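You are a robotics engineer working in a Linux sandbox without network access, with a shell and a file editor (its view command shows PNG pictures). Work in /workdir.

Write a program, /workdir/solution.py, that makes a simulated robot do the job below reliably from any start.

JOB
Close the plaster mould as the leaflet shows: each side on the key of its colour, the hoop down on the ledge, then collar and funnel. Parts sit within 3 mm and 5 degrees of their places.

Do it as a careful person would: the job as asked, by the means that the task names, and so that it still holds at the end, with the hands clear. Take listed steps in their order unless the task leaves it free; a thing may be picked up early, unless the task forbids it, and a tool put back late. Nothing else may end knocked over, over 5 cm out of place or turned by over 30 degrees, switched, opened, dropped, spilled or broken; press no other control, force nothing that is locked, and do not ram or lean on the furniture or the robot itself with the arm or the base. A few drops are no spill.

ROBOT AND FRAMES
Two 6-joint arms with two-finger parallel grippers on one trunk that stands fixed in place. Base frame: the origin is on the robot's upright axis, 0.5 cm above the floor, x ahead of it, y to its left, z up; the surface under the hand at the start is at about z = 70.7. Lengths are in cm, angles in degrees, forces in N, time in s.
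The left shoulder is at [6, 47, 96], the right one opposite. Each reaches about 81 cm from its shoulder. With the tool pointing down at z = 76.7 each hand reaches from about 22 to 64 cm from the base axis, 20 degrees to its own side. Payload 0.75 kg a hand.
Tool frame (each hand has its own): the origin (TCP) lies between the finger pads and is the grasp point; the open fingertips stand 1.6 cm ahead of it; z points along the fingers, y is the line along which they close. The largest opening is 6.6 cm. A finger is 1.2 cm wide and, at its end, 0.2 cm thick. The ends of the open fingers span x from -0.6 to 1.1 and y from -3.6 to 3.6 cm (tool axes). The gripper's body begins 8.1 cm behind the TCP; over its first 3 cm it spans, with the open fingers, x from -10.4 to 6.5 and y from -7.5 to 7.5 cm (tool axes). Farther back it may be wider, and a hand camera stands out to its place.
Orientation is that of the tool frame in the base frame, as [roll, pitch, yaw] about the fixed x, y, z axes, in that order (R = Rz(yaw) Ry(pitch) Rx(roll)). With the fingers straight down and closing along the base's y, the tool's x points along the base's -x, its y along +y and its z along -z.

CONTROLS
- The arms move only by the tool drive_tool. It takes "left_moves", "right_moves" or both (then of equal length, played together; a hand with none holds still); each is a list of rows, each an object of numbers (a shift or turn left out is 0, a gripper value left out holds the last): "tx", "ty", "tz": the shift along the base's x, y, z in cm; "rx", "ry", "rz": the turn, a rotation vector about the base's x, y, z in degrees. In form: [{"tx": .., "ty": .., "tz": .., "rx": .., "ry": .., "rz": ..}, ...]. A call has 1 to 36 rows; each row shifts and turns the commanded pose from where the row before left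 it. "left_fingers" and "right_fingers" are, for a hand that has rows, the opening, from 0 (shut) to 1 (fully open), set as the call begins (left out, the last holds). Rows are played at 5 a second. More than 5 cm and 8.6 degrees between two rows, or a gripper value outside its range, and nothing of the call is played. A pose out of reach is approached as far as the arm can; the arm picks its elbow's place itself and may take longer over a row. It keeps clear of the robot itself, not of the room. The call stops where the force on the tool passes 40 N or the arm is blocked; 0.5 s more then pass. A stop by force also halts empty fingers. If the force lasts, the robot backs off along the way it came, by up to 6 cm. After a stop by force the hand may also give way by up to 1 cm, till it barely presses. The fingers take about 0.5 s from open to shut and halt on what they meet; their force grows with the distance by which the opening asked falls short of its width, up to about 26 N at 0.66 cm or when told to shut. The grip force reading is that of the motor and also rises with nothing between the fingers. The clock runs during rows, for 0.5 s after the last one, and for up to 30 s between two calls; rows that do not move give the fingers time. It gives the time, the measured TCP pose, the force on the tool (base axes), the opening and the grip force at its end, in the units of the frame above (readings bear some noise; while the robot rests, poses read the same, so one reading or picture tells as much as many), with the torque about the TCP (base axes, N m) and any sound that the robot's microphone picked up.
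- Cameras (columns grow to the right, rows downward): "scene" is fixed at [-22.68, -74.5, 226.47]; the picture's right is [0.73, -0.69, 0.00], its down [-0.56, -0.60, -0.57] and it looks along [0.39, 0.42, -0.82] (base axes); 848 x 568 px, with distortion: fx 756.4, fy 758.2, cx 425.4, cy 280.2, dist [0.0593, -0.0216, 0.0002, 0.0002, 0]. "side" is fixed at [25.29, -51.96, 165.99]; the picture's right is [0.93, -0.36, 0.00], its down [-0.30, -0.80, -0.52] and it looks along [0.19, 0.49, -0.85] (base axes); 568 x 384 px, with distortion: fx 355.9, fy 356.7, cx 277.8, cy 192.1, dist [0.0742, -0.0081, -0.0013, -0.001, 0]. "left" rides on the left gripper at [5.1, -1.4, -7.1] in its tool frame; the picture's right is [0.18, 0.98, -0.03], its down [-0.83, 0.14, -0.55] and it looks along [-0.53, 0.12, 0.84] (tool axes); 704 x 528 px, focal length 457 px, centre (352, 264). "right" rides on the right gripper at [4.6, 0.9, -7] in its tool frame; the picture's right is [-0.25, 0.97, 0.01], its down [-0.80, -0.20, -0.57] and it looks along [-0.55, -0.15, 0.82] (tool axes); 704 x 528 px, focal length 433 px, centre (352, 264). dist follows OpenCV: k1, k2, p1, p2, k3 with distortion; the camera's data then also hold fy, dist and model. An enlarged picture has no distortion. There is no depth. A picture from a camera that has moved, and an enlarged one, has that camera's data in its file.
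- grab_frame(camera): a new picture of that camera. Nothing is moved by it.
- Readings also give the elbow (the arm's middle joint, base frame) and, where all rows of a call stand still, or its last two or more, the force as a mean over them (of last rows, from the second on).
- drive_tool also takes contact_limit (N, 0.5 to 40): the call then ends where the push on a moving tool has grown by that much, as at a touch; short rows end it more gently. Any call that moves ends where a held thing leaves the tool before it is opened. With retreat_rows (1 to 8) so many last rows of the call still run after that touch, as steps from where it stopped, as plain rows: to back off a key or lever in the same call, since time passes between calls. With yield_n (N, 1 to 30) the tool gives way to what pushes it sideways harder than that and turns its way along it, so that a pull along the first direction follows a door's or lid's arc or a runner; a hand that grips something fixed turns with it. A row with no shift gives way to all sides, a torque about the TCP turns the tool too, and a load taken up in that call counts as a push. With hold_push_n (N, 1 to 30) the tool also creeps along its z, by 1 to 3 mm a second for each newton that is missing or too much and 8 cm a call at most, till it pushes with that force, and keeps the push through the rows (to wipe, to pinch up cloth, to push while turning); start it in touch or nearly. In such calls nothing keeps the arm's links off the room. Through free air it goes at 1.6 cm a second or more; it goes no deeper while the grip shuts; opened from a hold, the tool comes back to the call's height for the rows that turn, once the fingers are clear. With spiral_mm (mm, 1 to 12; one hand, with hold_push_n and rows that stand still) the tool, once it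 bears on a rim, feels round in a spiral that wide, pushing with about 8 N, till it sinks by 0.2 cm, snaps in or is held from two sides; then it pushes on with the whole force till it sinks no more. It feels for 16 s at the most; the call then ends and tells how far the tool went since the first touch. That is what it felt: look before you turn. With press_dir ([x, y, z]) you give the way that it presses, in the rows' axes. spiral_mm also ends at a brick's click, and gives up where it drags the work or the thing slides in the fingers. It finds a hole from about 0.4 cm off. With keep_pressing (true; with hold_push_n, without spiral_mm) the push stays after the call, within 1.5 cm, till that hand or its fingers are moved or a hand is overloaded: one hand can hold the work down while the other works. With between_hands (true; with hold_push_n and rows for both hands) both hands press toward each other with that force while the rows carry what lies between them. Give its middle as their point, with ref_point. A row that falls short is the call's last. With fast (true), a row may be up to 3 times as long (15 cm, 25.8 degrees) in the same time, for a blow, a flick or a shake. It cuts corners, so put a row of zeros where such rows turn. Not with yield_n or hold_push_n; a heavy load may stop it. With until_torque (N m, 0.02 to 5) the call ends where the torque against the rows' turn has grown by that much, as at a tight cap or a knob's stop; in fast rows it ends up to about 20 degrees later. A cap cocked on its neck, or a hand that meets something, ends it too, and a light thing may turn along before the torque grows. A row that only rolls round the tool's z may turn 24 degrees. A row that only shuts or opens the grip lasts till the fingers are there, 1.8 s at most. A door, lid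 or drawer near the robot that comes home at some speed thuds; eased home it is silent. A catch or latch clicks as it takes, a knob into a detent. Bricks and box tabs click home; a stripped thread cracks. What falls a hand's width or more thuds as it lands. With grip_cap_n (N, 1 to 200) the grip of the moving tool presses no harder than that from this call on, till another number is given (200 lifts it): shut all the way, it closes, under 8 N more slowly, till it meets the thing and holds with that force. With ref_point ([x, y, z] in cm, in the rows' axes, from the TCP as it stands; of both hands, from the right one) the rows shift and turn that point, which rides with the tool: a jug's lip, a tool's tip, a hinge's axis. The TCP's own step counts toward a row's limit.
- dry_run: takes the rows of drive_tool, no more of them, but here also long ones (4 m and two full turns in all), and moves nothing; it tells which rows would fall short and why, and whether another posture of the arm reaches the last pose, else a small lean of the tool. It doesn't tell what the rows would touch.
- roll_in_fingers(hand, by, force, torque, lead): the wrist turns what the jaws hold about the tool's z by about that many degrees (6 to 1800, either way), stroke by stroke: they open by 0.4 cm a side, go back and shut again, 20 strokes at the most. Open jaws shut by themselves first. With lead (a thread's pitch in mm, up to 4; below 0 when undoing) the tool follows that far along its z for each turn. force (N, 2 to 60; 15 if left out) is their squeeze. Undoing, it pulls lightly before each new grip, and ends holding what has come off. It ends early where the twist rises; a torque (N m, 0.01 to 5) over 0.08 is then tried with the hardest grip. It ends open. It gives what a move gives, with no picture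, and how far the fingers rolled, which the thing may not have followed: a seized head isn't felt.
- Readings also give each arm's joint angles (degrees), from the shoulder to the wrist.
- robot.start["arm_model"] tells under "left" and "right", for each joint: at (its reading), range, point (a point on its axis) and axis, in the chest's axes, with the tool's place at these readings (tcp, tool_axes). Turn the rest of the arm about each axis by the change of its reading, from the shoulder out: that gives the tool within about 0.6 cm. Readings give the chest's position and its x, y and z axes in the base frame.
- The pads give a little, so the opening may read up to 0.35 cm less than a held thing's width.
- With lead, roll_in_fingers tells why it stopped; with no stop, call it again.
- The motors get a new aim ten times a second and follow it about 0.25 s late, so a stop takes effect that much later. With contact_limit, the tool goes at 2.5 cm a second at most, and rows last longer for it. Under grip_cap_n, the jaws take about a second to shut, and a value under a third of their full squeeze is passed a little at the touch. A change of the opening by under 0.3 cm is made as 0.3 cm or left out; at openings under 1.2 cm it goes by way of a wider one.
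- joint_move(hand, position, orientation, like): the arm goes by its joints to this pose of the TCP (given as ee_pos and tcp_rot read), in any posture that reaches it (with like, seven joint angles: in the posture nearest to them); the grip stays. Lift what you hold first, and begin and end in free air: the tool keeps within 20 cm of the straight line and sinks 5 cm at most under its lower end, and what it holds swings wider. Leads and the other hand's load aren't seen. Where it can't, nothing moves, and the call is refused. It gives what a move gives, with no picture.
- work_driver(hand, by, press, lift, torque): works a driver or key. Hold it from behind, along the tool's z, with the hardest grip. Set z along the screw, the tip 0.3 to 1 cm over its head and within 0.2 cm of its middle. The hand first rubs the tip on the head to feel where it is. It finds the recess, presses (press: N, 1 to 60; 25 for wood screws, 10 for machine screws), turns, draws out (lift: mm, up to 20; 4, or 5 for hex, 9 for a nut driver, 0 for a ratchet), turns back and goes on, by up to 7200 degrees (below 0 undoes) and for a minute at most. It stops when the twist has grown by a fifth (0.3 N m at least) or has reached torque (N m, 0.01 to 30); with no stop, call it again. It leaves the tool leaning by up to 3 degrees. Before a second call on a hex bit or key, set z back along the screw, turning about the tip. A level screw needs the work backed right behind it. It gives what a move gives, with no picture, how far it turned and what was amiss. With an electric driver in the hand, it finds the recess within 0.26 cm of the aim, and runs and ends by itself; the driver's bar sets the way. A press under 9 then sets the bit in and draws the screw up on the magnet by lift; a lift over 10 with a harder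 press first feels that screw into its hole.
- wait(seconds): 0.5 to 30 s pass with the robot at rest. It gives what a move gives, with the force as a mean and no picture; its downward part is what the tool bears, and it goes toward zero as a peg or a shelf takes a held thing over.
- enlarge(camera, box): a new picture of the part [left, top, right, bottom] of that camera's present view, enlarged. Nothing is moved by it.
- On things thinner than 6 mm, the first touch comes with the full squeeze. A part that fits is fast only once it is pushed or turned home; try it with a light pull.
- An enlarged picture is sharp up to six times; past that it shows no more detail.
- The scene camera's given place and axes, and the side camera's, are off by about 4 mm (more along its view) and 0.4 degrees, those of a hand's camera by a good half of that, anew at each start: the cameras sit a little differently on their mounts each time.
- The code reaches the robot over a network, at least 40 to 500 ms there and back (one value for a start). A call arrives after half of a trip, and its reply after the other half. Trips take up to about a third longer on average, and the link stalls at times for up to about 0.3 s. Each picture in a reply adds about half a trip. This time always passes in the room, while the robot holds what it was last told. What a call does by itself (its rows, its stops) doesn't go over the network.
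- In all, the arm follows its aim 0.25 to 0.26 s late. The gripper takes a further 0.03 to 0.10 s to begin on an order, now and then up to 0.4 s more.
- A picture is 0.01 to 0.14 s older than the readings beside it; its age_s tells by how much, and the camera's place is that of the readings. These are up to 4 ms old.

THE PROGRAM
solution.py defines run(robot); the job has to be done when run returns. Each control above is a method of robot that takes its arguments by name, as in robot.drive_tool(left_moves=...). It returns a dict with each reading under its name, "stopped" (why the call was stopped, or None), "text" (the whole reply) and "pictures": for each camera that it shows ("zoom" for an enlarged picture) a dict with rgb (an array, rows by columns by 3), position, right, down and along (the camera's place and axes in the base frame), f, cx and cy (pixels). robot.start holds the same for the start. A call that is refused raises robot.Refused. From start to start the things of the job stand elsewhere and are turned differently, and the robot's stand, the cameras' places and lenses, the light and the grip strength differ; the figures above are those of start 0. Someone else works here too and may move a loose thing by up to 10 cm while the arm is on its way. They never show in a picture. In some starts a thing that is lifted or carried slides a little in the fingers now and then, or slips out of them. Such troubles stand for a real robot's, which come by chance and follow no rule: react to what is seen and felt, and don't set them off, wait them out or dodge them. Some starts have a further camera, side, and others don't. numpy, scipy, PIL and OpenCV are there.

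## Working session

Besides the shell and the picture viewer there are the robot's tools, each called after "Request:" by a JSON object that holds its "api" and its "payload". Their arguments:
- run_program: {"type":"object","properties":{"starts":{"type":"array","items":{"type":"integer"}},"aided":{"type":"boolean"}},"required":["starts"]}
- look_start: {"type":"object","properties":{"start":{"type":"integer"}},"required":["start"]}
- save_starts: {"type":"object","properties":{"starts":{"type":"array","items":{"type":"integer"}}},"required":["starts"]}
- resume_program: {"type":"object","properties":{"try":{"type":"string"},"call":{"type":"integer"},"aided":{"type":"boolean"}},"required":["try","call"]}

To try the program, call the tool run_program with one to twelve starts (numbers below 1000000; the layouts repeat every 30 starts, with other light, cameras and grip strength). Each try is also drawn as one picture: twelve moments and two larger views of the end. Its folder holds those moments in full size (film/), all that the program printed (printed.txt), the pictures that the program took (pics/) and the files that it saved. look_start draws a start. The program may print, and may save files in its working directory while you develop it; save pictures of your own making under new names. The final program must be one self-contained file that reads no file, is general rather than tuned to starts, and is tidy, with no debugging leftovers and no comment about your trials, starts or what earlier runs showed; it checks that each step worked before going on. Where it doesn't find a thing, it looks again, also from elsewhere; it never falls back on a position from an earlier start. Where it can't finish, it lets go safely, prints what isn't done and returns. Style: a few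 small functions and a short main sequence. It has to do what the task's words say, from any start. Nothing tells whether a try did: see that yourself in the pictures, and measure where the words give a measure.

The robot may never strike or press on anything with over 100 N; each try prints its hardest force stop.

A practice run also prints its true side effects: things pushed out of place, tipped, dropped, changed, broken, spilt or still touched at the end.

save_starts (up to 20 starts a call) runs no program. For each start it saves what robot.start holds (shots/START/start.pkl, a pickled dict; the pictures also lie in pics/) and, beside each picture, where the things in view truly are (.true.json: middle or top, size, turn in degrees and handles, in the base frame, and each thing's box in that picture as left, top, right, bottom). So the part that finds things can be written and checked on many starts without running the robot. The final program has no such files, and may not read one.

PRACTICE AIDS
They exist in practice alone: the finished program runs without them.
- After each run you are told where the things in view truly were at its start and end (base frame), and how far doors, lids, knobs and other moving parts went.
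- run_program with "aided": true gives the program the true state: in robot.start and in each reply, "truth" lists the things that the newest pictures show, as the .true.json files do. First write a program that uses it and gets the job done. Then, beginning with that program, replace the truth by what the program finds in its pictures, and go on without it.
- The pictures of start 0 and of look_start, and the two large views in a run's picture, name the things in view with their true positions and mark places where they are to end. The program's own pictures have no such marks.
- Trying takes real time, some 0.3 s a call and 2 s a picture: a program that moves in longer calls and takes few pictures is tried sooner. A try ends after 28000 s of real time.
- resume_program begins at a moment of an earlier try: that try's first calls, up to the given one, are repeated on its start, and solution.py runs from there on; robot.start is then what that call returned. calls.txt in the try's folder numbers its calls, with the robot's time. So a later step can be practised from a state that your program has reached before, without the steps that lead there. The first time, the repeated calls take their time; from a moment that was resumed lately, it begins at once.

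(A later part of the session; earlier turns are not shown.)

```bash
cd /workdir && cat src/d_plan.py
```

```text
# ---------------------------------------------------------------- room to move

def surface_points(hull, step):
    """Points on the faces of a box."""
    low, high = hull.corners.min(0), hull.corners.max(0)
    points = box(*(np.linspace(a, b, int((b - a) / step) + 2) for a, b in zip(low, high)))
    return points[hull.distance(points) > -0.01]


def finger_points(heights, across, faces):
    """Points on the inner face (0) or the back (1) of the finger on the tool's +y side."""
    z, x0, x1, inner, back = np.array(FINGER_SECTIONS[::-1]).T
    return np.array([((1 - 0.2 * face) * np.interp(h, z, x0 + t * (x1 - x0)), np.interp(h, z, (inner, back)[face]), h)
                     for h in heights for t in np.linspace(0, 1, across) for face in faces])


PAD_POINTS = finger_points(np.arange(1.6, -4, -0.4), 4, (0,))
FINGER_POINTS = finger_points((1.6, 0.8, 0, -0.8, -1.6, -2.5, -3.7, -5, -7), 2, (0, 1))
PALM_POINTS = np.vstack([surface_points(hull, 4) for hull in PALM + [HAND_CAMERA]])
LEAST_ELBOW = 31 * DEG


def hand_points(gaps):
    """Points on the fingers, then on the rest of the hand, in the tool's frame, for each opening."""
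    finger = FINGER_POINTS + np.multiply.outer(gaps, (0, 0.5, 0))[..., None, :]
    palm = np.broadcast_to(PALM_POINTS, np.shape(gaps) + PALM_POINTS.shape)
    return np.concatenate([finger, finger * (1, -1, 1), palm], axis=-2)


def clearance(world, points, but=None):
    """Distances, up to 5 cm, from points to the table and to all that is on it but the named part."""
    on_board = local(world.board, points)
    room = np.minimum(on_board[..., 2] + BOARD_THICKNESS, 5)
    low = on_board[..., 2] < 5
    room[low] = np.minimum(room[low], BOARD.distance(on_board[low]))
    far = on_board[..., 1] > 9
    if world.leaflet is not None:
        room[far] = np.minimum(room[far], LEAFLET.distance(local(world.leaflet, points[far])) - 0.5)
    for name in world.anchors.keys() - {but}:
        near = ((points - world.middle(name)) ** 2).sum(-1) < (SHAPES[name].radius + 5) ** 2
        inside = local(world.pose_of(name), points[near]) / world.scale
        room[near] = np.minimum(room[near], SHAPES[name].distance(inside))
    return room


def strain(q):
    """How awkward postures are; infinite out of reach."""
    slack = np.minimum(q - JOINT_LOW, JOINT_HIGH - q).min(-1) / DEG
    bend = (q[..., 2] - LEAST_ELBOW) / DEG
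    return np.where((slack < 0) | (bend < 0), np.inf, 2 * ramp(slack, 20, 0) ** 2 + 3 * ramp(bend, 18, 0) ** 2)


def reach_for(world, hand, poses):
    """Joint angles for the poses; where one is out of reach, the tool leans toward the shoulder."""
    poses = poses.copy()
    for _ in range(40):
        q = world.joints(hand, poses)
        short = q[:, 2] < LEAST_ELBOW - 3 * DEG
        if not short.any():
            break
        axes = unit(np.cross(poses[short, :3, 2], poses[short, :3, 3] - shoulder(hand)))
        poses[short, :3, :3] = pose((0, 0, 0), axes * 0.7 * DEG)[:, :3, :3] @ poses[short, :3, :3]
    return q


def straight(A, B):
    """Poses on the straight way from A to B."""
    twist = twist_between(A, B, A[:3, 3])
    return nudge(np.linspace(0, 1, 2 + int(norm(twist[:3]) + 15 * norm(twist[3:])))[:, None] * twist, A[:3, 3]) @ A


def route(world, hand, goal):
    """Joint angles that go up, across and down to the goal, no higher than is needed to keep clear."""
    start, held = world.postures[hand], world.held_by(hand)
    A, B = world.tool(hand), world.tool(hand, goal)
    body, other_arm = hand_points(start.gap), world.hulls(OTHER[hand], world.postures[OTHER[hand]])
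    if held:
        body = np.vstack([body, apply(inv(A) @ world.pose_of(held), SHAPES[held].skin * world.scale)])

    def room(path):
        points = apply(world.tool(hand, path), body)
        gaps = [hull.distance(local(T, points)) for hull, T in other_arm]
        return np.min(gaps + [clearance(world, points, held)], axis=(0, 2))

    best = (-0.5, None)
    for height in min(A[2, 3], B[2, 3]) + np.arange(0, 32, 1.5):
        up, down = (reach_for(world, hand, straight(T, shift(z=max(height - T[2, 3], 0)) @ T)) for T in (A, B))
        up[0], down[0] = start.q, goal
        spare = min(leg.min() - min(leg[0] - 0.25, 0.6) for leg in (room(up), room(down)))
        swing = np.linspace(up[-1], down[-1], 40)
        direct = world.tool(hand, swing)
        direct[:, :3, 3] = np.linspace(direct[0, :3, 3], direct[-1, :3, 3], 40)
        covered = np.linspace(0, norm(twist_between(direct[0], direct[-1], direct[0, :3, 3]) / spread(1, 10)), 40)
        for across in (reach_for(world, hand, direct), swing):
            path = np.vstack([up, across, down[::-1]])
            allowed = (path > JOINT_LOW - 4 * DEG).all() and (path < JOINT_HIGH + 3 * DEG).all()
            if allowed and np.abs(np.diff(path, axis=0)).max() < 20 * DEG:
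                have = room(across)
                ends = np.maximum(have[[0, -1]] - 0.3, min(0.25 * covered[-1] - 1, 1.2))
                need = np.minimum(np.minimum(ends[0] + 0.1 * covered, ends[1] + 0.1 * covered[::-1]), 2.0)
                best = max(best, (min(spare, (have - need).min()), path), key=lambda option: option[0])
            if best[0] >= 0:
                return best[1]
    if best[1] is None:
        raise Setback(f"the {hand} arm has no free way")
    return best[1]


# ---------------------------------------------------------------- grips

Grips = namedtuple("Grips", "pose width opening cost")
FINGERS_DOWN = rot(Z, -90 * DEG) @ rot(Y, 180 * DEG)
FINGERTIP = shift(-0.36, 0, -1.6)


def pinch(place, lean, cant=0):
    """The tool with its fingertips at a place, closing along its x, leaning toward its -y and canted toward its x."""
    return place @ rot(Y, cant * DEG) @ rot(X, lean * DEG) @ FINGERS_DOWN


def rim_pinches(bearings, radius, top, depths, leans, cants):
    """Pinches of a round wall from its rim, with their costs."""
    for bearing, (depth, extra), lean, cant in itertools.product(bearings, depths, leans, cants):
        for ahead in {round(lean / 90, 1), round(lean / 35, 1)}:
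            place = rot(Z, bearing * DEG) @ shift(radius - 0.5 * depth * cant * DEG, ahead, top - depth)
            yield pinch(place, lean, cant), extra + (lean / 50) ** 2 + abs(cant) / 9


def side_pinches():
    for T, cost in rim_pinches(range(-36, 37, 9), 4.5, SIDE_HEIGHT, ((2.2, 0), (1.4, 0.6)), range(-60, 61, 10), (0, 8, 16)):
        bearing = np.arctan2(T[1, 3], T[0, 3]) / DEG
        if abs(bearing) < 37:
            yield T, cost + (bearing / 40) ** 2
    for end, height, lean in itertools.product((1, -1), (4.8, 6), (50, 60, 70, 80, 90)):
        yield pinch(rot(Z, -end * 38 * DEG) @ shift(4.5, end * 1.0, height), end * lean), 2.5
    for bearing, lean in itertools.product((-16, -8, 0, 8, 16), range(-45, 46, 15)):
        if abs(lean + bearing) < 35:
            depth = 5.62 + 0.5 * abs(np.sin(lean * DEG))
            yield pinch(rot(Z, bearing * DEG) @ shift(depth, 0, LEDGE / 2) @ rot(Y, 90 * DEG), lean), 5 + (lean / 10) ** 2


def pinches(name):
    if name == "side":
        return side_pinches()
    if name == "hoop":
        return ((pinch(rot(Z, bearing * DEG) @ shift(0, lean / 110 - 7.7, 0.35 + abs(lean) / 150), lean),
                 ((lean - 30) / 35) ** 2) for bearing in (90, 270) for lean in range(-30, 76, 5))
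    if name == "collar":
        return rim_pinches(range(0, 360, 15), 3.9, COLLAR_HEIGHT, ((1.4, 0), (0.9, 0.6)), range(-60, 61, 10), (0,))
    return rim_pinches(range(0, 360, 15), 4.35, FUNNEL_HEIGHT, ((1.1, 0), (0.7, 0.6)), range(-60, 61, 10), (0,))


@lru_cache
def make_grips(name, scale):
    """Ways to hold a part, as tool poses in its frame, centred between where the two pads touch."""
    poses, costs = map(np.array, zip(*pinches(name)))
    poses[:, :3, 3] *= scale
    poses, costs = np.vstack([poses @ FINGERTIP, poses @ rot(Z, np.pi) @ FINGERTIP]), np.tile(costs, 2)
    touches = []
    for side in (1, -1):
        travel = np.full(len(poses), 2.6)
        for _ in range(8):
            pads = (PAD_POINTS + travel[:, None, None] * (0, 1, 0)) * (1, side, 1)
            travel -= SHAPES[name].distance(apply(poses, pads) / scale).min(1) * 0.9
        touches.append(travel)
    widths = touches[0] + touches[1]
    poses = poses @ pose(np.outer(touches[0] - touches[1], (0, 0.5, 0)))
    wall = {"hoop": 1.28, "collar": 2.87, "funnel": 0.31}.get(name, 2.0)
    excess = widths - scale * np.where(np.abs(poses[:, 2, 1]) > 0.9, LEDGE, wall)
    sound = (excess > -0.25) & (excess < 0.9)
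    return Grips(poses[sound], widths[sound], widths[sound] + 1.8, (costs + 3 * np.maximum(excess, 0))[sound])


# ---------------------------------------------------------------- planning

Plan = namedtuple("Plan", "cost hand grip kind target")
MOUTH = {**dict.fromkeys(SIDES, 1.3), "hoop": 5.2, "collar": 1.1, "funnel": 1.8}


def seat(world, name):
    """Where a part belongs."""
    height = {"hoop": LEDGE, "collar": SIDE_HEIGHT - COLLAR_SPIGOT,
              "funnel": SIDE_HEIGHT - COLLAR_SPIGOT + COLLAR_HEIGHT - FUNNEL_SPOUT}.get(name, 0)
    return world.pose_of("foot") @ shift(z=(FOOT_TOP + height) * world.scale) @ rot(Z, SEAT_BEARING.get(name, 0) * DEG)


def symmetries(name):
    return rot(Z, np.arange(0, 360, 360 if name in SIDES else 180 if name == "hoop" else 15) * DEG)


def lead_in(world, name):
    """Where a part waits, seen from its seat, before it is lowered."""
    if name not in SIDES:
        return shift(z=MOUTH[name] * world.scale + 1.2)
    options = np.array([shift(out, 0, 2.5) for out in (2.2, 1.7, 1.2, 0.7)])
    room = clearance(world, apply(seat(world, name) @ options, SHAPES[name].skin * world.scale), name).min(1)
    return options[np.minimum(room, 1.3).argmax()]


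def holding_costs(world, name, hand, grips, poses, lift):
    """What it costs to hold the part at each pose by each grip, with room to make the lift and to let go."""
    tools = poses[:, None] @ grips.pose
    costs = np.maximum(strain(world.joints(hand, tools)), strain(world.joints(hand, pose(lift) @ tools)))
    for i, row in enumerate(costs):
        usable = np.isfinite(row)
        if usable.any():
            room = clearance(world, apply(tools[i, usable], hand_points(grips.opening[usable])), name)
            shut = clearance(world, apply(tools[i, usable], hand_points(grips.width[usable])[:, :-len(PALM_POINTS)]), name)
            fingers = np.minimum(room[:, :shut.shape[1]], shut).min(1)
            palm = room[:, shut.shape[1]:].min(1)
            row[usable] += np.where((fingers < 0) | (palm < 0.4), np.inf, ramp(fingers, 0.4, 0) + 2 * ramp(palm, 2, 0.4))
    return costs


def free_spots(world, name):
    """Upright poses on the board, or on the table before it, where there is room to set the part down."""
    shape, spots = SHAPES[name], []
    reach = {"hoop": 6.5, "collar": 4, "funnel": 3.5}.get(name, 5)
    places = apply(world.board, box(np.arange(-32, 33, 2.0), (reach - 12, 0, 12 - reach, -13.3 - reach), (0,)))
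    for place in sorted(places, key=lambda p: max(norm(p - shoulder(hand)) for hand in HANDS)):
        crowded = any(norm((world.middle(other) - place)[:2]) < SHAPES[other].radius + shape.radius - 0.5
                      for other in world.anchors.keys() - {name})
        if not crowded and local(world.board, place)[1] - reach > -24 and all(norm(place - p) > 7 for p in spots):
            spots.append(place)
    turns = rot(Z, np.arange(0, 360 / len(symmetries(name)), 30) * DEG)
    return np.array([T for place in spots[:6] for T in resting(world, name, place, turns)]).reshape(-1, 4, 4)


def handover_poses(world, name):
    """Poses of the part in the air between the arms."""
    turns = np.array([rot(Z, a * DEG) @ rot(X, b * DEG) @ rot(Z, c * DEG) for a in (-45, 0, 45)
                      for b in (-70, -35, 35, 70) for c in range(0, 360, 30)])
    turns[:, :3, 3] = (40, 0, world.board[2, 3] + 21) - world.middle(name, turns)
    return turns


def hands_apart(grips, index, others):
    """The room between one hand at a grip and the other hand at each of some other grips."""
    points = apply(inv(grips.pose[index]) @ others.pose, hand_points(others.opening))
    gaps = [hull.distance(points - (0, side * grips.opening[index] / 2, 0)) for side, hull in FINGERS.items()]
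    return np.min(gaps + [hull.distance(points) - 2 for hull in PALM + [HAND_CAMERA]], axis=(0, 2))


def some(grips, which):
    return Grips(*(field[which] for field in grips))


class Planner:
    """Finds the cheapest chain of grips that brings a part to its seat, by way of the table or the other hand."""

    def __init__(self, world, name):
        self.world, self.name, self.grips = world, name, make_grips("side" if name in SIDES else name, round(world.scale, 2))
        self.detours = None

    def costs(self, hand, grips, poses, lift=(0, 0, 3)):
        return holding_costs(self.world, self.name, hand, grips, poses, lift)

    def to_seat(self, hand, grips):
        home = seat(self.world, self.name)
        seats = home @ symmetries(self.name)
        return "seat", seats, self.costs(hand, grips, seats, home[:3, :3] @ lead_in(self.world, self.name)[:3, 3])

    def survey_detours(self):
        """For places on the table and in the air: what it costs to finish from there."""
        finish = {hand: self.to_seat(hand, self.grips)[2].min(0) + self.grips.cost for hand in HANDS}
        spots, air = free_spots(self.world, self.name), handover_poses(self.world, self.name)
        on_spot = {hand: self.costs(hand, self.grips, spots) for hand in HANDS}
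        for _ in range(2):
            from_spot = 4 + np.min([(on_spot[hand] + finish[hand]).min(1) for hand in HANDS], axis=0)
            for hand in HANDS:
                via = (on_spot[hand] + from_spot[:, None]).min(0, initial=np.inf) + self.grips.cost
                finish[hand] = np.minimum(finish[hand], via)
        takers = {hand: some(self.grips._replace(cost=finish[hand]), self.grips.cost < 1.6) for hand in HANDS}
        from_air = {hand: 7 + self.costs(hand, takers[hand], air) + takers[hand].cost for hand in HANDS}
        self.detours = spots, from_spot, air, takers, from_air

    def to_table(self, hand, grips):
        spots, from_spot = self.detours[:2]
        return "table", spots, self.costs(hand, grips, spots) + from_spot[:, None]

    def to_other_hand(self, hand, grips):
        air, takers, from_air = self.detours[2:]
        costs = self.costs(hand, grips, air)
        for i in range(len(grips.pose)):
            costs[:, i] += (from_air[OTHER[hand]] + crowding(grips, i, takers[OTHER[hand]])).min(1)
        return "air", air, costs

    def cheapest(self, starts, way):
        best = Plan(np.inf, None, None, None, None)
        for hand, grips in starts.items():
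            kind, targets, costs = way(hand, grips)
            costs = costs + grips.cost
            if costs.min(initial=np.inf) < best.cost:
                target, grip = np.unravel_index(costs.argmin(), costs.shape)
                best = Plan(costs.min(), hand, some(grips, grip), kind, targets[target])
        return best

    def plan(self, starts):
        """The first leg of the best chain that begins with one of these grips, given for each hand."""
        best = self.cheapest(starts, self.to_seat)
        for way, worth in ((self.to_table, 6.5), (self.to_other_hand, 14)):
            if best.cost > worth:
                if self.detours is None:
                    self.survey_detours()
                best = min(best, self.cheapest(starts, way), key=lambda plan: plan.cost)
        if best.hand is None:
            raise Setback(f"no grip brings the {self.name} part to its place")
        return best

    def present_grip(self):
        hand = self.world.holders[self.name]
        gap = np.array([self.world.postures[hand].gap + 0.2])
        return Grips((inv(self.world.pose_of(self.name)) @ self.world.tool(hand))[None], gap, gap + 1, np.zeros(1))

    def plan_taking(self):
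        """How to take the part from where it lies, or from the hand that holds it."""
        giver, starts = self.world.holders[self.name], {}
        for hand in set(HANDS) - {giver}:
            costs = self.grips.cost + self.costs(hand, self.grips, self.world.pose_of(self.name)[None])[0]
            if giver:
                costs += crowding(self.present_grip(), 0, self.grips)
            starts[hand] = some(self.grips._replace(cost=costs), np.isfinite(costs))
        return self.plan(starts)

    def plan_carrying(self):
        """Where to bring the part, as it now sits in the hand."""
        return self.plan({self.world.holders[self.name]: self.present_grip()})


def crowding(grips, index, others):
    room = hands_apart(grips, index, others)
    return np.where(room < 0.8, np.inf, 2 * ramp(room, 2.5, 0.8))
```

```bash
cd /workdir && cat src/e_rig.py src/f_job.py
```

```text
# ---------------------------------------------------------------- moving and looking

class Lag:
    """Learns how far an arm's joints stay behind their aim: a sag, and friction against the way they move."""

    def __init__(self):
        self.x = np.array([[0, -1.0, -0.4, 0, -0.2, 0], [0.3, 0.7, 0.5, 0.2, 0.2, 0.35]]).T * DEG
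        self.P = np.tile(np.diag([0.3, 0.15]) ** 2, (6, 1, 1))

    def aims(self, path, reading, aim):
        """Aims that make the joints follow the path, and which way each joint is dragged at its end."""
        sag, friction = self.x.T
        drag, aims = np.clip((aim - reading - sag) / friction, -1, 1), []
        for before, q in zip([reading, *path], path):
            drag = np.clip(drag + (q - before) / (0.04 * DEG), -1, 1)
            aims.append(q + sag + friction * drag)
        return np.array(aims), drag

    def learn(self, miss, drag, travel):
        self.P += np.diag([0.03 + min(travel, 0.3), 0.02 + 0.1 * min(travel, 0.3)]) ** 2
        for j in np.flatnonzero(np.abs(drag) > 0.9):
            row = np.array([1, drag[j]])
            gain = self.P[j] @ row / (row @ self.P[j] @ row + 0.04 ** 2)
            self.x[j] += gain * np.clip(miss[j], -1.5 * DEG, 1.5 * DEG)
            self.P[j] -= np.outer(gain, row @ self.P[j])
        self.x[:, 1] = self.x[:, 1].clip(0.05 * DEG, 1.6 * DEG)


def rows_along(poses, step):
    """Rows for drive_tool that follow the poses in steps of at most that length, easing in and out."""
    twists = np.array([twist_between(A, B, A[:3, 3]) for A, B in zip(poses, poses[1:])])
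    lengths = np.maximum(norm(twists[:, :3], axis=1) / step, norm(twists[:, 3:], axis=1) / (8 * DEG)) + 1e-6
    total, count = lengths.sum(), int(lengths.sum()) + 2
    pace = np.minimum(1, 0.5 * np.minimum(np.arange(1, count + 1), np.arange(count, 0, -1)))
    stations = np.interp(np.cumsum(pace)[:-1] / pace.sum() * total, np.r_[0, np.cumsum(lengths)], np.arange(len(poses)))
    stops = [poses[0], *(nudge(twists[int(s)] * (s % 1), poses[int(s), :3, 3]) @ poses[int(s)] for s in stations), poses[-1]]
    return [dict(zip(("tx", "ty", "tz", "rx", "ry", "rz"), (twist_between(A, B, A[:3, 3]) / spread(1, 1)).tolist()))
            for A, B in zip(stops, stops[1:])]


class Rig:
    """The robot, together with what is known of the world."""

    def __init__(self, robot):
        self.robot, self.world = robot, World()
        self.note(robot.start)
        self.aim, self.lag = dict.fromkeys(HANDS), {hand: Lag() for hand in HANDS}
        pictures = robot.start["pictures"]
        self.white = {camera: white_of(picture["rgb"], np.full(3, 190.0)) for camera, picture in pictures.items()}
        self.lenses = {camera: View(camera, picture, self.world.postures, self.white[camera])
                       for camera, picture in pictures.items()}

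    def note(self, reply):
        """Take in the readings; an arm's errors drift as it moves."""
        postures = {}
        for hand in HANDS:
            mirror = -SIGN[hand]
            q = np.delete(reply[hand + "_joint angles"], 2) * (mirror, 1, 1, mirror, 1, mirror) * DEG
            postures[hand] = Posture(q, reply[hand + "_finger_gap"])
            travel = norm(q - self.world.postures.get(hand, postures[hand]).q)
            self.world.loosen(hand, np.r_[0.08 * JOINT_ERROR, spread(0.03, 0)] * np.sqrt(min(travel, 1)))
        self.world.postures = postures

    def swing(self, hand, T):
        """Go to a pose in free air by the joints, after which the arm's aim is known exactly."""
        angles = Rotation.from_matrix(T[:3, :3]).as_euler("xyz", degrees=True)
        self.note(self.robot.joint_move(hand=hand, position=T[:3, 3].tolist(), orientation=angles.tolist()))
        self.aim[hand] = joints_for(hand, T)

    def follow(self, hand, path, step=3.0, touching=False):
        """Make the joint readings follow a path."""
        reading, lag = self.world.postures[hand].q, self.lag[hand]
        aims, drag = lag.aims(path, reading, self.aim[hand])
        rows = rows_along(links(hand, np.vstack([self.aim[hand], aims]))[2], step) + [{}]
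        for first in range(0, len(rows), 36):
            reply = self.robot.drive_tool(**{hand + "_moves": rows[first:first + 36]})
            self.note(reply)
            if reply["stopped"]:
                self.aim[hand] = self.world.postures[hand].q
                raise Setback(f"the {hand} arm was stopped: {reply['stopped']}")
        self.aim[hand] = aims[-1]
        if not touching:
            lag.learn(path[-1] - self.world.postures[hand].q, drag, norm(path[-1] - reading))

    def glide(self, hand, T, step=1.2, touching=False):
        """Move the tool straight to a pose."""
        self.follow(hand, reach_for(self.world, hand, straight(self.world.tool(hand), T)[1:]), step, touching)

    def settle(self, hand, T, within=0.15):
        """Move the tool straight to a pose and correct until the readings say that it is there."""
        for _ in range(3):
            self.glide(hand, T)
            miss = twist_between(self.world.tool(hand), T, T[:3, 3])
            if max(norm(miss[:3]), 10 * norm(miss[3:])) < within:
                break

    def travel(self, hand, T):
        """Bring the tool to a pose by a free way."""
        goal = reach_for(self.world, hand, T[None])[0]
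        self.follow(hand, route(self.world, hand, goal), 2.5 if self.world.held_by(hand) else 4)

    def fingers(self, hand, gap):
        opening = float(np.clip(gap / FULL_GAP, 0, 1))
        self.note(self.robot.drive_tool(**{hand + "_moves": [{}] * 3, hand + "_fingers": opening}))

    def frame(self, camera, points):
        """The box around some points in a camera's picture, and the share of them that shows."""
        lens = self.lenses[camera]
        lens.postures = self.world.postures
        seen = local(self.world.camera(lens), points)
        uv, border = lens.pixels(seen), 3 * lens.f / max(seen[:, 2].mean(), 1) + 6
        corners = np.r_[(uv.min(0) - border).clip(0, lens.size - 60), (uv.max(0) + border).clip(60, lens.size)]
        return corners.astype(int).tolist()

    def view(self, camera, points=None):
        """An undistorted picture of some points, or of all that the camera sees."""
        corners = [0, 0, *self.lenses[camera].size.tolist()] if points is None else self.frame(camera, points)
        picture = self.robot.enlarge(camera=camera, box=corners)["pictures"]["zoom"]
        self.white[camera] = white_of(picture["rgb"], self.white[camera])
        return View(camera, picture, self.world.postures, self.white[camera])

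    def views_of(self, names, hand=None):
        """Pictures of some parts from the cameras that show them best, and from the hand at work."""
        world, worth = self.world, {}
        for camera, lens in self.lenses.items():
            lens.postures = world.postures
            counts = [len(world.outline(lens, name)) for name in names]
            if camera != hand and counts[0] > 30:
                sharpness = lens.f / norm(world.camera(lens)[:3, 3] - world.middle(names[0]))
                worth[camera] = (counts[0] + np.mean(counts)) * np.sqrt(sharpness)
        points = np.vstack([apply(world.pose_of(name), SHAPES[name].skin * world.scale) for name in names])
        chosen = sorted(worth, key=worth.get, reverse=True)[:2 if hand else 3]
        return [self.view(camera, points) for camera in chosen] + ([self.view(hand)] if hand else [])


def usable(world, views):
    """The views whose cameras are known well enough, after correcting them by the known parts."""
    good = []
    for view in sorted(views, key=lambda v: -rate(world, [v], "foot")[1]):
        prior = world.x.copy()
        if align(world, view):
            good.append(view)
            if (world.x != prior).any():
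                world.fit([view], prior)
    return good


def catch_up(world, views, name, doubt):
    """Follow a part that may have moved by that much."""
    score, T = refine(world, views, name, world.pose_of(name)[None], doubt)
    if score > rate(world, views, name)[0] + 0.04:
        world.put(name, T, spread(0.2, 3), world.holders[name])
    world.loosen(name, spread(0.05, 0.7))


def astray(world, views, name):
    """Whether the views show that the part isn't at its pose."""
    score, evidence = rate(world, views, name)
    return evidence > 0.3 and score * (1 + 0.06 * len(views) / evidence) < 0.5


def recheck(world, views):
    """Follow the parts that have shifted, and forget those that are gone from their places."""
    for name in list(world.anchors):
        catch_up(world, views, name, spread(0.5, 5))
    for name in [name for name in world.anchors if astray(world, views, name)]:
        world.forget(name)


def look(rig, name, hand, doubt, beside=()):
    """Measure a part that may be off by that much, together with those beside it."""
    world = rig.world
    views = usable(world, rig.views_of([name, *beside], hand))
    catch_up(world, views, name, doubt)
    world.fit(views)
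    for other in (name, *beside):
        if astray(world, views, other):
            catch_up(world, views, other, spread(1.2, 15))
            world.fit(views)
        if astray(world, views, other):
            raise Setback(f"the {other} part isn't where it was expected")


# ---------------------------------------------------------------- surveying

def gaze(point, wrist, camera_side, ahead):
    """A tool pose with the wrist at a place and a point in view of the hand's camera."""
    z = unit(np.subtract(point, wrist))
    y = unit(np.cross(z, camera_side))
    T = shift(*wrist)
    T[:3, :3] = np.c_[np.cross(y, z), y, z]
    return T @ rot(Y, ahead * DEG) @ shift(z=HAND_LENGTH)


def lookout(world, hand, index):
    """Poses high over the table from which a hand's camera sees its half."""
    (x, y, z), s = world.board[:3, 3], SIGN[hand]
    forward, outward, camera_side = ((-4, 12, (0, s, 0)), (-5, 24, (-0.3, s, 0)), (-12, 14, (-1, 0.6 * s, 0)),
                                     (8, 28, (-1, s, 0)), (-6, 38, (-1, 0, 0)))[index]
    return gaze((x + forward, y + outward * s, z), (x - 14, y / 2 + 32 * s, 130), camera_side, 22)


def home(world, hand):
    """Where a hand waits and watches the mould."""
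    x, y, z = world.board[:3, 3]
    return gaze((x, y, z + 6), (x - 25, y / 2 + 34 * SIGN[hand], 118), (0, 0, -1), 15)


def go_home(rig, hand):
    T = home(rig.world, hand)
    if norm(rig.world.postures[hand].q - rig.world.joints(hand, T)) > 0.15:
        rig.travel(hand, T)
    if rig.world.postures[hand].gap < FULL_GAP - 0.5:
        rig.fingers(hand, FULL_GAP)


def survey(rig):
    """Look over the table, from one place after another, until every part is found."""
    world, kept = rig.world, []
    for index in range(5):
        for hand in HANDS:
            if rig.aim[hand] is not None and world.leaflet is not None:
                rig.travel(hand, lookout(world, hand, index))
                rig.fingers(hand, FULL_GAP)
            rig.swing(hand, lookout(world, hand, index))
        area = apply(world.board, box((-52, 52), (-24, 24), (0, 8)))
        views = [rig.view(camera, None if camera in HANDS else area) for camera in rig.lenses]
        if world.leaflet is None and "foot" not in world.anchors:
            find_foot(world, views)
        if world.anchors:
            kept = kept[-5:] + usable(world, views)
        if kept and index > 0:
            if world.leaflet is None:
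                world.board = world.pose_of("foot")
                find_leaflet(world, kept)
            recheck(world, kept)
            find_parts(world, kept, any_way_up=index > 1)
            world.fit(kept)
            if len(world.anchors) == 1 + len(ORDER):
                return
    raise Setback("not every part was found")
# ---------------------------------------------------------------- handling the parts

def mould(world, name):
    """The foot and the parts that go on it before this one."""
    return ("foot",) + ORDER[:ORDER.index(name)]


def nearest_seat(world, name):
    """The part's seat, turned as near to how the part now stands as its symmetry allows."""
    home_pose = seat(world, name)
    M = inv(home_pose) @ world.pose_of(name)
    turn = np.arctan2(M[1, 0] - M[0, 1], M[0, 0] + M[1, 1])
    return home_pose @ rot(Z, 0 if name in SIDES else np.pi * round(turn / np.pi) if name == "hoop" else turn)


def offset_from(world, name, T):
    """How the part is shifted and turned from a pose, in that pose's axes."""
    return twist_between(np.eye(4), inv(T) @ world.pose_of(name), SHAPES[name].centre * world.scale)


def seated(world, name):
    offset = offset_from(world, name, nearest_seat(world, name))
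    return norm(offset[:3]) < 0.24 and norm(offset[3:]) < 3.5 * DEG


def tool_for(world, name, T):
    """The tool pose that brings a held part to the pose T."""
    return T @ inv(world.pose_of(name)) @ world.tool(world.holders[name])


def take(rig, name, plan):
    """Take the part by the planned grip, from the table or from the other hand."""
    world, hand, grip, giver = rig.world, plan.hand, plan.grip, rig.world.holders[name]
    if not giver:
        go_home(rig, OTHER[hand])
    rig.travel(hand, shift(z=0 if giver else 1.5) @ world.pose_of(name) @ grip.pose @ shift(z=-5))
    rig.fingers(hand, grip.opening + 0.4)
    look(rig, name, hand, spread(0.4, 4))
    rig.settle(hand, world.pose_of(name) @ grip.pose @ shift(z=-3), 0.3)
    rig.settle(hand, world.pose_of(name) @ grip.pose, 0.2)
    rig.fingers(hand, 0)
    if not grip.width - 1.3 < world.postures[hand].gap < grip.width + 0.8:
        raise Setback(f"the fingers didn't close on the {name} part")
    world.put(name, world.pose_of(name), spread(0.3, 4), hand)
    if giver:
        let_go(rig, giver)
        go_home(rig, giver)
    else:
        rig.glide(hand, shift(z=3) @ world.tool(hand))
    look(rig, name, hand, spread(0.4, 6))


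def let_go(rig, hand):
    """Open the fingers a little and draw them back."""
    rig.fingers(hand, rig.world.postures[hand].gap + 1.6)
    T = rig.world.tool(hand)
    rig.glide(hand, T @ shift(z=-4.5))


def steer(rig, name, offset, within):
    """Bring a held part by sight to an offset from its seat."""
    world, hand = rig.world, rig.world.holders[name]
    for _ in range(4):
        rig.settle(hand, tool_for(world, name, nearest_seat(world, name) @ offset), 0.12)
        look(rig, name, hand, spread(0.2, 3), mould(world, name))
        miss = offset_from(world, name, nearest_seat(world, name) @ offset)
        if max(norm(miss[:2]), 0.5 * abs(miss[2]), 6 * norm(miss[3:])) < within:
            return


def bring_to_seat(rig, name, target):
    """Carry the held part over its seat, lower it by sight, and let go."""
    world, hand = rig.world, rig.world.holders[name]
    rig.travel(hand, tool_for(world, name, target @ lead_in(world, name)))
    look(rig, name, hand, spread(0.3, 4), mould(world, name))
    steer(rig, name, shift(0.1 if name in SIDES else 0, 0, MOUTH[name] * world.scale), 0.13)
    rig.glide(hand, tool_for(world, name, nearest_seat(world, name) @ shift(z=-0.1)), 0.5, touching=True)
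    look(rig, name, hand, spread(0.2, 3), mould(world, name))
    world.put(name, world.pose_of(name), spread(0.2, 3))
    let_go(rig, hand)
    for other in mould(world, name):
        world.loosen(other, spread(0.05, 0.3))
    look(rig, name, hand, spread(0.3, 4), mould(world, name))


def set_down(rig, name, target):
    """Stand the held part on the table."""
    world, hand = rig.world, rig.world.holders[name]
    rig.travel(hand, tool_for(world, name, shift(z=2.5) @ target))
    look(rig, name, hand, spread(0.3, 4))
    rig.settle(hand, tool_for(world, name, shift(z=1) @ target), 0.3)
    rig.glide(hand, tool_for(world, name, shift(z=-0.2) @ target), 0.5, touching=True)
    world.put(name, world.pose_of(name), spread(0.2, 3))
    let_go(rig, hand)


def hold_out(rig, name, target):
    """Hold the part where the other hand can take it."""
    hand = rig.world.holders[name]
    rig.travel(hand, tool_for(rig.world, name, target))
    look(rig, name, hand, spread(0.3, 4))


def fit_part(rig, name):
    """Bring one part to its seat, by as many grips as that takes."""
    world = rig.world
    planner = Planner(world, name)
    for _ in range(5):
        take(rig, name, planner.plan_taking())
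        plan = planner.plan_carrying()
        {"seat": bring_to_seat, "table": set_down, "air": hold_out}[plan.kind](rig, name, plan.target)
        if plan.kind == "seat":
            return
    raise Setback(f"the {name} part gets no nearer to its seat")


def free_hands(rig):
    """Put down what the hands still hold, and draw them back."""
    world = rig.world
    for hand in sorted(HANDS, key=lambda hand: bool(world.held_by(hand))):
        name = world.held_by(hand)
        if name and world.postures[hand].gap < 0.08:
            world.forget(name)
        elif name:
            set_down(rig, name, nearest_rest(world, name))
            continue
        if world.postures[hand].gap < FULL_GAP - 1:
            let_go(rig, hand)


def nearest_rest(world, name):
    """The nearest free place on the table for a held part, turned as it is."""
    turn = inv(world.board) @ world.pose_of(name)
    options = np.vstack([resting(world, name, world.middle(name) + step, turn[None])
                         for step in sorted(box((-14, -7, 0), range(-24, 25, 6), (0,)), key=norm)])
    hand = world.holders[name]
    costs = holding_costs(world, name, hand, Planner(world, name).present_grip(), options, (0, 0, 3))[:, 0]
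    return options[(costs + 2 * options[:, 2, 3] + 0.2 * np.arange(len(options))).argmin()]


def undone(world):
    """The parts that aren't seen to be in their seats, in their order."""
    return [name for name in ORDER if not ({"foot", name} <= world.anchors.keys() and seated(world, name))]


def close_mould(rig):
    survey(rig)
    for _ in range(2 * len(ORDER)):
        if undone(rig.world):
            fit_part(rig, undone(rig.world)[0])
    for hand in HANDS:
        go_home(rig, hand)
    look(rig, "funnel", None, spread(0.2, 3), mould(rig.world, "funnel"))


def run(robot):
    rig = Rig(robot)
    for _ in range(4):
        try:
            close_mould(rig)
        except Setback:
            free_hands(rig)
            continue
        if not undone(rig.world):
            return
    print("Not in place:", ", ".join(undone(rig.world)))
```

```bash
cd /workdir && cat dev/wrap.py dev/dbg.py dev/see.py dev/ed.py dev/build.sh dev/solution_wrap.py dev/t_plan.py; ls; ls runs
```

```text
import sys,time,pickle,traceback,os
from dbg import *
from mont import montage
class Spy:
    def __init__(s,robot):
        s.r=robot; s.start=robot.start; s.Refused=robot.Refused; s.truth={}; s.t=0; s.n=0; s.pics=0; s.eat(robot.start); s.last=robot.start
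    def eat(s,r):
        s.truth.update({t['name']:t for t in r.get('truth') or [] if 'size' in t}); s.t=r.get('time',s.t)
        if 'left_ee_pos' in r: s.last=r
    def __getattr__(s,k):
        def f(**a):
            s.n+=1; r=getattr(s.r,k)(**a); s.eat(r); s.pics+=k=='enlarge'
            if r.get('stopped'): log('STOPPED',k,r['stopped'])
            for l in r['text'].split('\n'):
                if any(w in l.lower() for w in('sound','heard','thud','short','slip')): log('TEXT',l[:200])
            return r
        return f
spy=None; F=None; T0=0; last_views=[]; count=0
def log(*a):
    print(f'[{spy.n} {spy.t:.0f}s]',*a,file=F,flush=True)
def hook(owner,name,before=None,after=None,always=False):
    f=getattr(owner,name); f=getattr(f,'orig',f)
    def g(*a,**k):
        if before: before(*a,**k)
        try: r=f(*a,**k)
        except Setback as e:
            if always: after(None,*a,**k)
            if not getattr(e,'told',0): e.told=1; log('SETBACK',name,e)
            raise
        if after: after(r,*a,**k)
        return r
    g.orig=f; setattr(owner,name,g)
def fmt(o): return '(%.2f %.2f %.2f|%.1f %.1f %.1f)'%tuple(o/spread(1,1))
def snap(w,views,tag):
    if not views: return
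    os.makedirs('dbg',exist_ok=True)
    montage([overlay(w,v) for v in views],len(views) if len(views)<5 else 4,600,f'dbg/{spy.n:03d}_{tag}.jpg',[f'{spy.n} {tag} {v.camera}' for v in views])
def pack(views): return [(v.camera,cv2.imencode('.jpg',v.picture['rgb'],[1,97])[1],{a:b for a,b in v.picture.items() if a!='rgb'},v.postures,v.white) for v in views]
def keep(r,w,views): last_views[:]=r; state['all']=views
state={}
def pre_look(rig,name,*a,**k):
    w=rig.world; state['T']=w.pose_of(name); state['w']=pickle.dumps(w)
def post_look(r,rig,name,*a,**k):
    w=rig.world; snap(w,last_views,name)
    pickle.dump((state['w'],name,a,k,pack(state['all']),spy.truth),open(f'dbg/{spy.n:03d}.pkl','wb'))
    if name not in w.anchors or 'foot' not in w.anchors: return
    o=offset_from(w,name,nearest_seat(w,name))
    log(' look',name,''.join(v.camera[:2] for v in last_views),'%.2f/%.1f'%rate(w,last_views,name),'chg',fmt(offset_from(w,name,state['T'])),*(('seat',fmt(o)) if norm(o[:2])<4 else ()),errors(w,spy.truth,[name]) if spy.truth else '')
def desc(g):
    G=g.pose; t=at(G,np.array([.36,0,1.6])); return 'L%.0f C%.0f b%.0f z%.1f w%.2f cam%s'%(np.degrees(np.arccos(np.clip(-G[2,2],-1,1))),np.degrees(np.arcsin(min(1,abs(G[2,1])))),np.degrees(np.arctan2(t[1],t[0])),t[2],g.width,'+' if G[2,0]>0 else '-')
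def run(robot):
    global spy,F
    spy=Spy(robot); F=open('log.txt','w'); t0=time.time(); c0=time.process_time()
    hook(M,'usable',after=keep); hook(M,'look',pre_look,post_look,True)
    hook(View,'__init__',after=lambda r,s,c,p,po,wh:s.__dict__.update(picture=p,white=wh))
    hook(Rig,'__init__',after=lambda r,s,*a:state.update(rig=s))
    hook(M,'survey',after=lambda r,rig,*a:(log('survey',errors(rig.world,spy.truth) if spy.truth else sorted(rig.world.anchors)),snap(rig.world,last_views,'survey')),always=True)
    hook(Planner,'plan',before=lambda s,st:pickle.dump((s.world,s.name),open(f'dbg/{spy.n:03d}_plan.pkl','wb')),after=lambda p,s,st:log('PLAN',s.name,p.hand,p.kind,'%.1f'%p.cost,desc(p.grip)))
    hook(Rig,'fingers',after=lambda r,s,h,g:g==0 and log(' grip',s.world.postures[h].gap,spy.last[h+'_gripper_force']))
    hook(Rig,'travel',before=lambda s,h,T:pickle.dump((s.world,h,T),open('dbg/travel.pkl','wb')))
    os.makedirs('dbg',exist_ok=True); hook(M,'recheck',before=lambda w,v:pickle.dump((w,pack(v),spy.truth),open(f'dbg/{spy.n:03d}_survey.pkl','wb')),after=lambda r,w,v:log('recheck missing',[n for n in NAMES if n not in w.anchors]))
    V=open('moves.txt','w')
    hook(Rig,'follow',after=lambda r,s,h,path,*a,**k:print(spy.n,h[0],(path[-1]/DEG).round(0),'miss',(path[-1]-s.world.postures[h].q)/DEG,(links(h,path[-1])[2]-links(h,s.world.postures[h].q)[2])[:3,3],a,k,spy.last[h+'_ft_force'],file=V,flush=True))
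    moves=[]; f0=Rig.follow
    def follow(s,h,path,*a,**k):
        b=(h,s.aim[h],s.world.postures[h].q); f0(s,h,path,*a,**k); moves.append((*b,s.aim[h],s.world.postures[h].q,path,s.world.held_by(h),a,k))
    follow.orig=f0.orig; Rig.follow=follow
    try: M.run(spy)
    except Exception: s=traceback.format_exc(); log(s); print(s[-400:])
    w=state['rig'].world; pickle.dump(moves,open('moves.pkl','wb'))
    if 'foot' in w.anchors: log('END',*[n+fmt(offset_from(w,n,nearest_seat(w,n))) for n in ORDER if n in w.anchors])
    F.close(); t=open('log.txt').read()
    print(f'calls {spy.n} pics {spy.pics} real {time.time()-t0:.0f} cpu {time.process_time()-c0:.0f} setbacks',t.count('SETBACK'))
import numpy as np, cv2
import main as M
from main import *
np.set_printoptions(suppress=True,precision=2,linewidth=200)
NAMES={**{n:n+'-striped mould side' for n in SIDES},'hoop':'mould hoop','collar':'mould collar','funnel':'slip funnel','foot':'mould foot'}
def overlay(world,view,hulls=False):
    im=np.clip(view.image*225,0,255).astype(np.uint8).copy(); C=world.camera(view)
    for n in world.anchors:
        e=world.outline(view,n)
        for u in view.pixels(local(C,apply(world.pose_of(n),SHAPES[n].edges[e]*world.scale))):
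            cv2.circle(im,tuple(int(x) for x in np.round(u*16)),14,(255,0,255),-1,cv2.LINE_AA,4)
    if hulls:
        for h,p in view.postures.items():
            for hull,T in world.hulls(h,p)[:2 if h==view.camera else 99]:
                s=local(C,apply(T,hull.corners))
                if s[:,2].min()>.1: cv2.polylines(im,[cv2.convexHull(view.pixels(s).astype(np.int32))],True,(0,255,0),1)
    return im
def errors(world,truth,names=None):
    out=''
    if 'foot' not in world.anchors or 'mould foot' not in truth: return 'no foot'
    d0=world.middle('foot')-truth['mould foot']['centre']
    for n in names or NAMES:
        t=truth.get(NAMES[n])
        if n not in world.anchors: out+=f' {n}:MISSING'; continue
        if t is None or 'size' not in t: out+=f' {n}:?'; continue
        T=world.pose_of(n); d=world.middle(n)-t['centre']-(0 if n=='foot' else d0)
        tilt=np.degrees(np.arccos(np.clip(T[2,2],-1,1)))-t['tilt']; yaw=(np.degrees(np.arctan2(T[1,0],T[0,0]))-t['yaw']+180)%360-180
        if n=='hoop': yaw=yaw%180-90
        if n in('collar','funnel') or t['tilt']>30: yaw=0
        out+=f' {n[:4]}:{norm(d):.2f}/{tilt:.0f}/{yaw:.0f}'
    return out
def trace(name,fmt):
    f=getattr(M,name)
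    def g(*a,**k):
        r=f(*a,**k); s=fmt(a,r)
        if s: print(name,s)
        return r
    setattr(M,name,g)
import sys,glob,cv2,numpy as np
d=sorted(glob.glob(f'/workdir/runs/*{sys.argv[1]}'))[-1]
ims=[cv2.imread(f) for n in sys.argv[2:] for f in glob.glob(f'{d}/dbg/{int(n):03d}_*.jpg')]
W=max(i.shape[1] for i in ims); M=np.vstack([np.pad(i,((0,0),(0,W-i.shape[1]),(0,0))) for i in ims])
k=min(1,1500/W); cv2.imwrite('/workdir/v/a.jpg',cv2.resize(M,None,fx=k,fy=k,interpolation=cv2.INTER_AREA))
import glob
def sub(old,new,count=1):
    hits=[f for f in glob.glob('/workdir/src/*.py') if old in open(f).read()]
    n=sum(open(f).read().count(old) for f in hits)
    assert n==count or (count==0 and n),(n,old)
    for f in hits: s=open(f).read(); open(f,'w').write(s.replace(old,new))
def redef(src,name=None):
    """replace a top-level def/class or a method by name"""
    import re
    src=src.strip('\n'); head=re.search(r'^( *)(def|class) (\w+)',src,re.M) if name is None else None
    pat=re.compile(r'^(%s)(def|class) %s\b'%(head.group(1) if head else ' *',name or head.group(3)),re.M)
    hits=[(f,m) for f in glob.glob('/workdir/src/*.py') for m in pat.finditer(open(f).read())]
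    assert len(hits)==1,(len(hits),src[:60])
    f,m=hits[0]; s=open(f).read(); e=re.compile(r'\n\n+(?= {0,%d}\S)|\n*\Z'%len(m.group(1))).search(s,m.end())
    open(f,'w').write(s[:m.start()]+src+s[e.start():] if src else s[:m.start()]+s[e.end():])
#!/bin/bash
cd /workdir && python - <<'P'
import glob
open('dev/main.py','w').write('\n\n'.join(open(f).read() for f in sorted(glob.glob('src/*.py'))))
P
import sys,os
os.environ['OMP_NUM_THREADS']=os.environ['OPENBLAS_NUM_THREADS']='1'
sys.path.insert(0,'/workdir/dev')
from wrap import run
import sys,pickle,time,glob; sys.path.insert(0,'dev'); sys.path.insert(0,'.')
from dbg import *
from survey import things
def world_of(s):
    th=things(s); w=World(); f=th['mould foot']; w.x[w.slots['scale']]=f['size'][0]/14-1.03
    for n,k in NAMES.items():
        t=th[k]; tilt=t.get('tilt',0); tilt=-93 if tilt==93 else tilt if tilt>30 else 0
        T=rot(Z,(t['yaw']+(90 if n=='hoop' else 0))*DEG)@rot(Y,tilt*DEG); T[:3,3]=t['centre']-w.middle(n,T); w.put(n,T,spread(.1,1))
    w.board=w.pose_of('foot'); w.leaflet=w.board@shift(8 if s==20 else 0)
    w.postures={h:Posture(np.array([0,-.5,2,0,1,0.]),6.6) for h in HANDS}
    return w
def desc(g):
    G=g.pose; return 'L%.0f/C%.0f/w%.1f'%(np.degrees(np.arccos(-G[2,2])),np.degrees(np.arcsin(min(1,abs(G[2,1])))),g.width)
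if __name__=='__main__':
  for s in map(int,sys.argv[1:]):
    w=world_of(s); out=f'{s}:'; t0=time.time()
    for n in ORDER:
        P=Planner(w,n); out+=f' |{n[:4]}'
        if s==0: out+=f'({len(P.grips.cost)})'
        for k in range(4):
            try: p=P.plan_taking()
            except Setback: out+=' FAIL'; break
            out+=(f' {p.cost:.1f}' if k==0 else '')+f' {p.hand[0]}{desc(p.grip).replace("/C0","").split("/w")[0]}'+('' if p.kind=='seat' else '>'+p.kind.upper())
            if p.kind=='seat': break
            w.postures[p.hand]=Posture(w.joints(p.hand,p.target@p.grip.pose),p.grip.width)
            w.put(n,p.target,spread(.1,1),p.hand if p.kind=='air' else None)
        w.put(n,seat(w,n),spread(.1,1))
    print(out,'%.0fs'%(time.time()-t0),flush=True)
dev
pics
runs
shots
solution.py
src
start0
survey.py
v
003_start0
004_start1
004_start2
004_start21
004_start25
004_start5
005_start0
006_start0
006_start8
007_start8
008_start8
009_start91
009_start95
010_start102
010_start103
010_start105
010_start106
010_start110
010_start111
010_start115
010_start117
010_start92
010_start93
010_start94
010_start97
011_start13
012_start13
012_start24
013_start24
```

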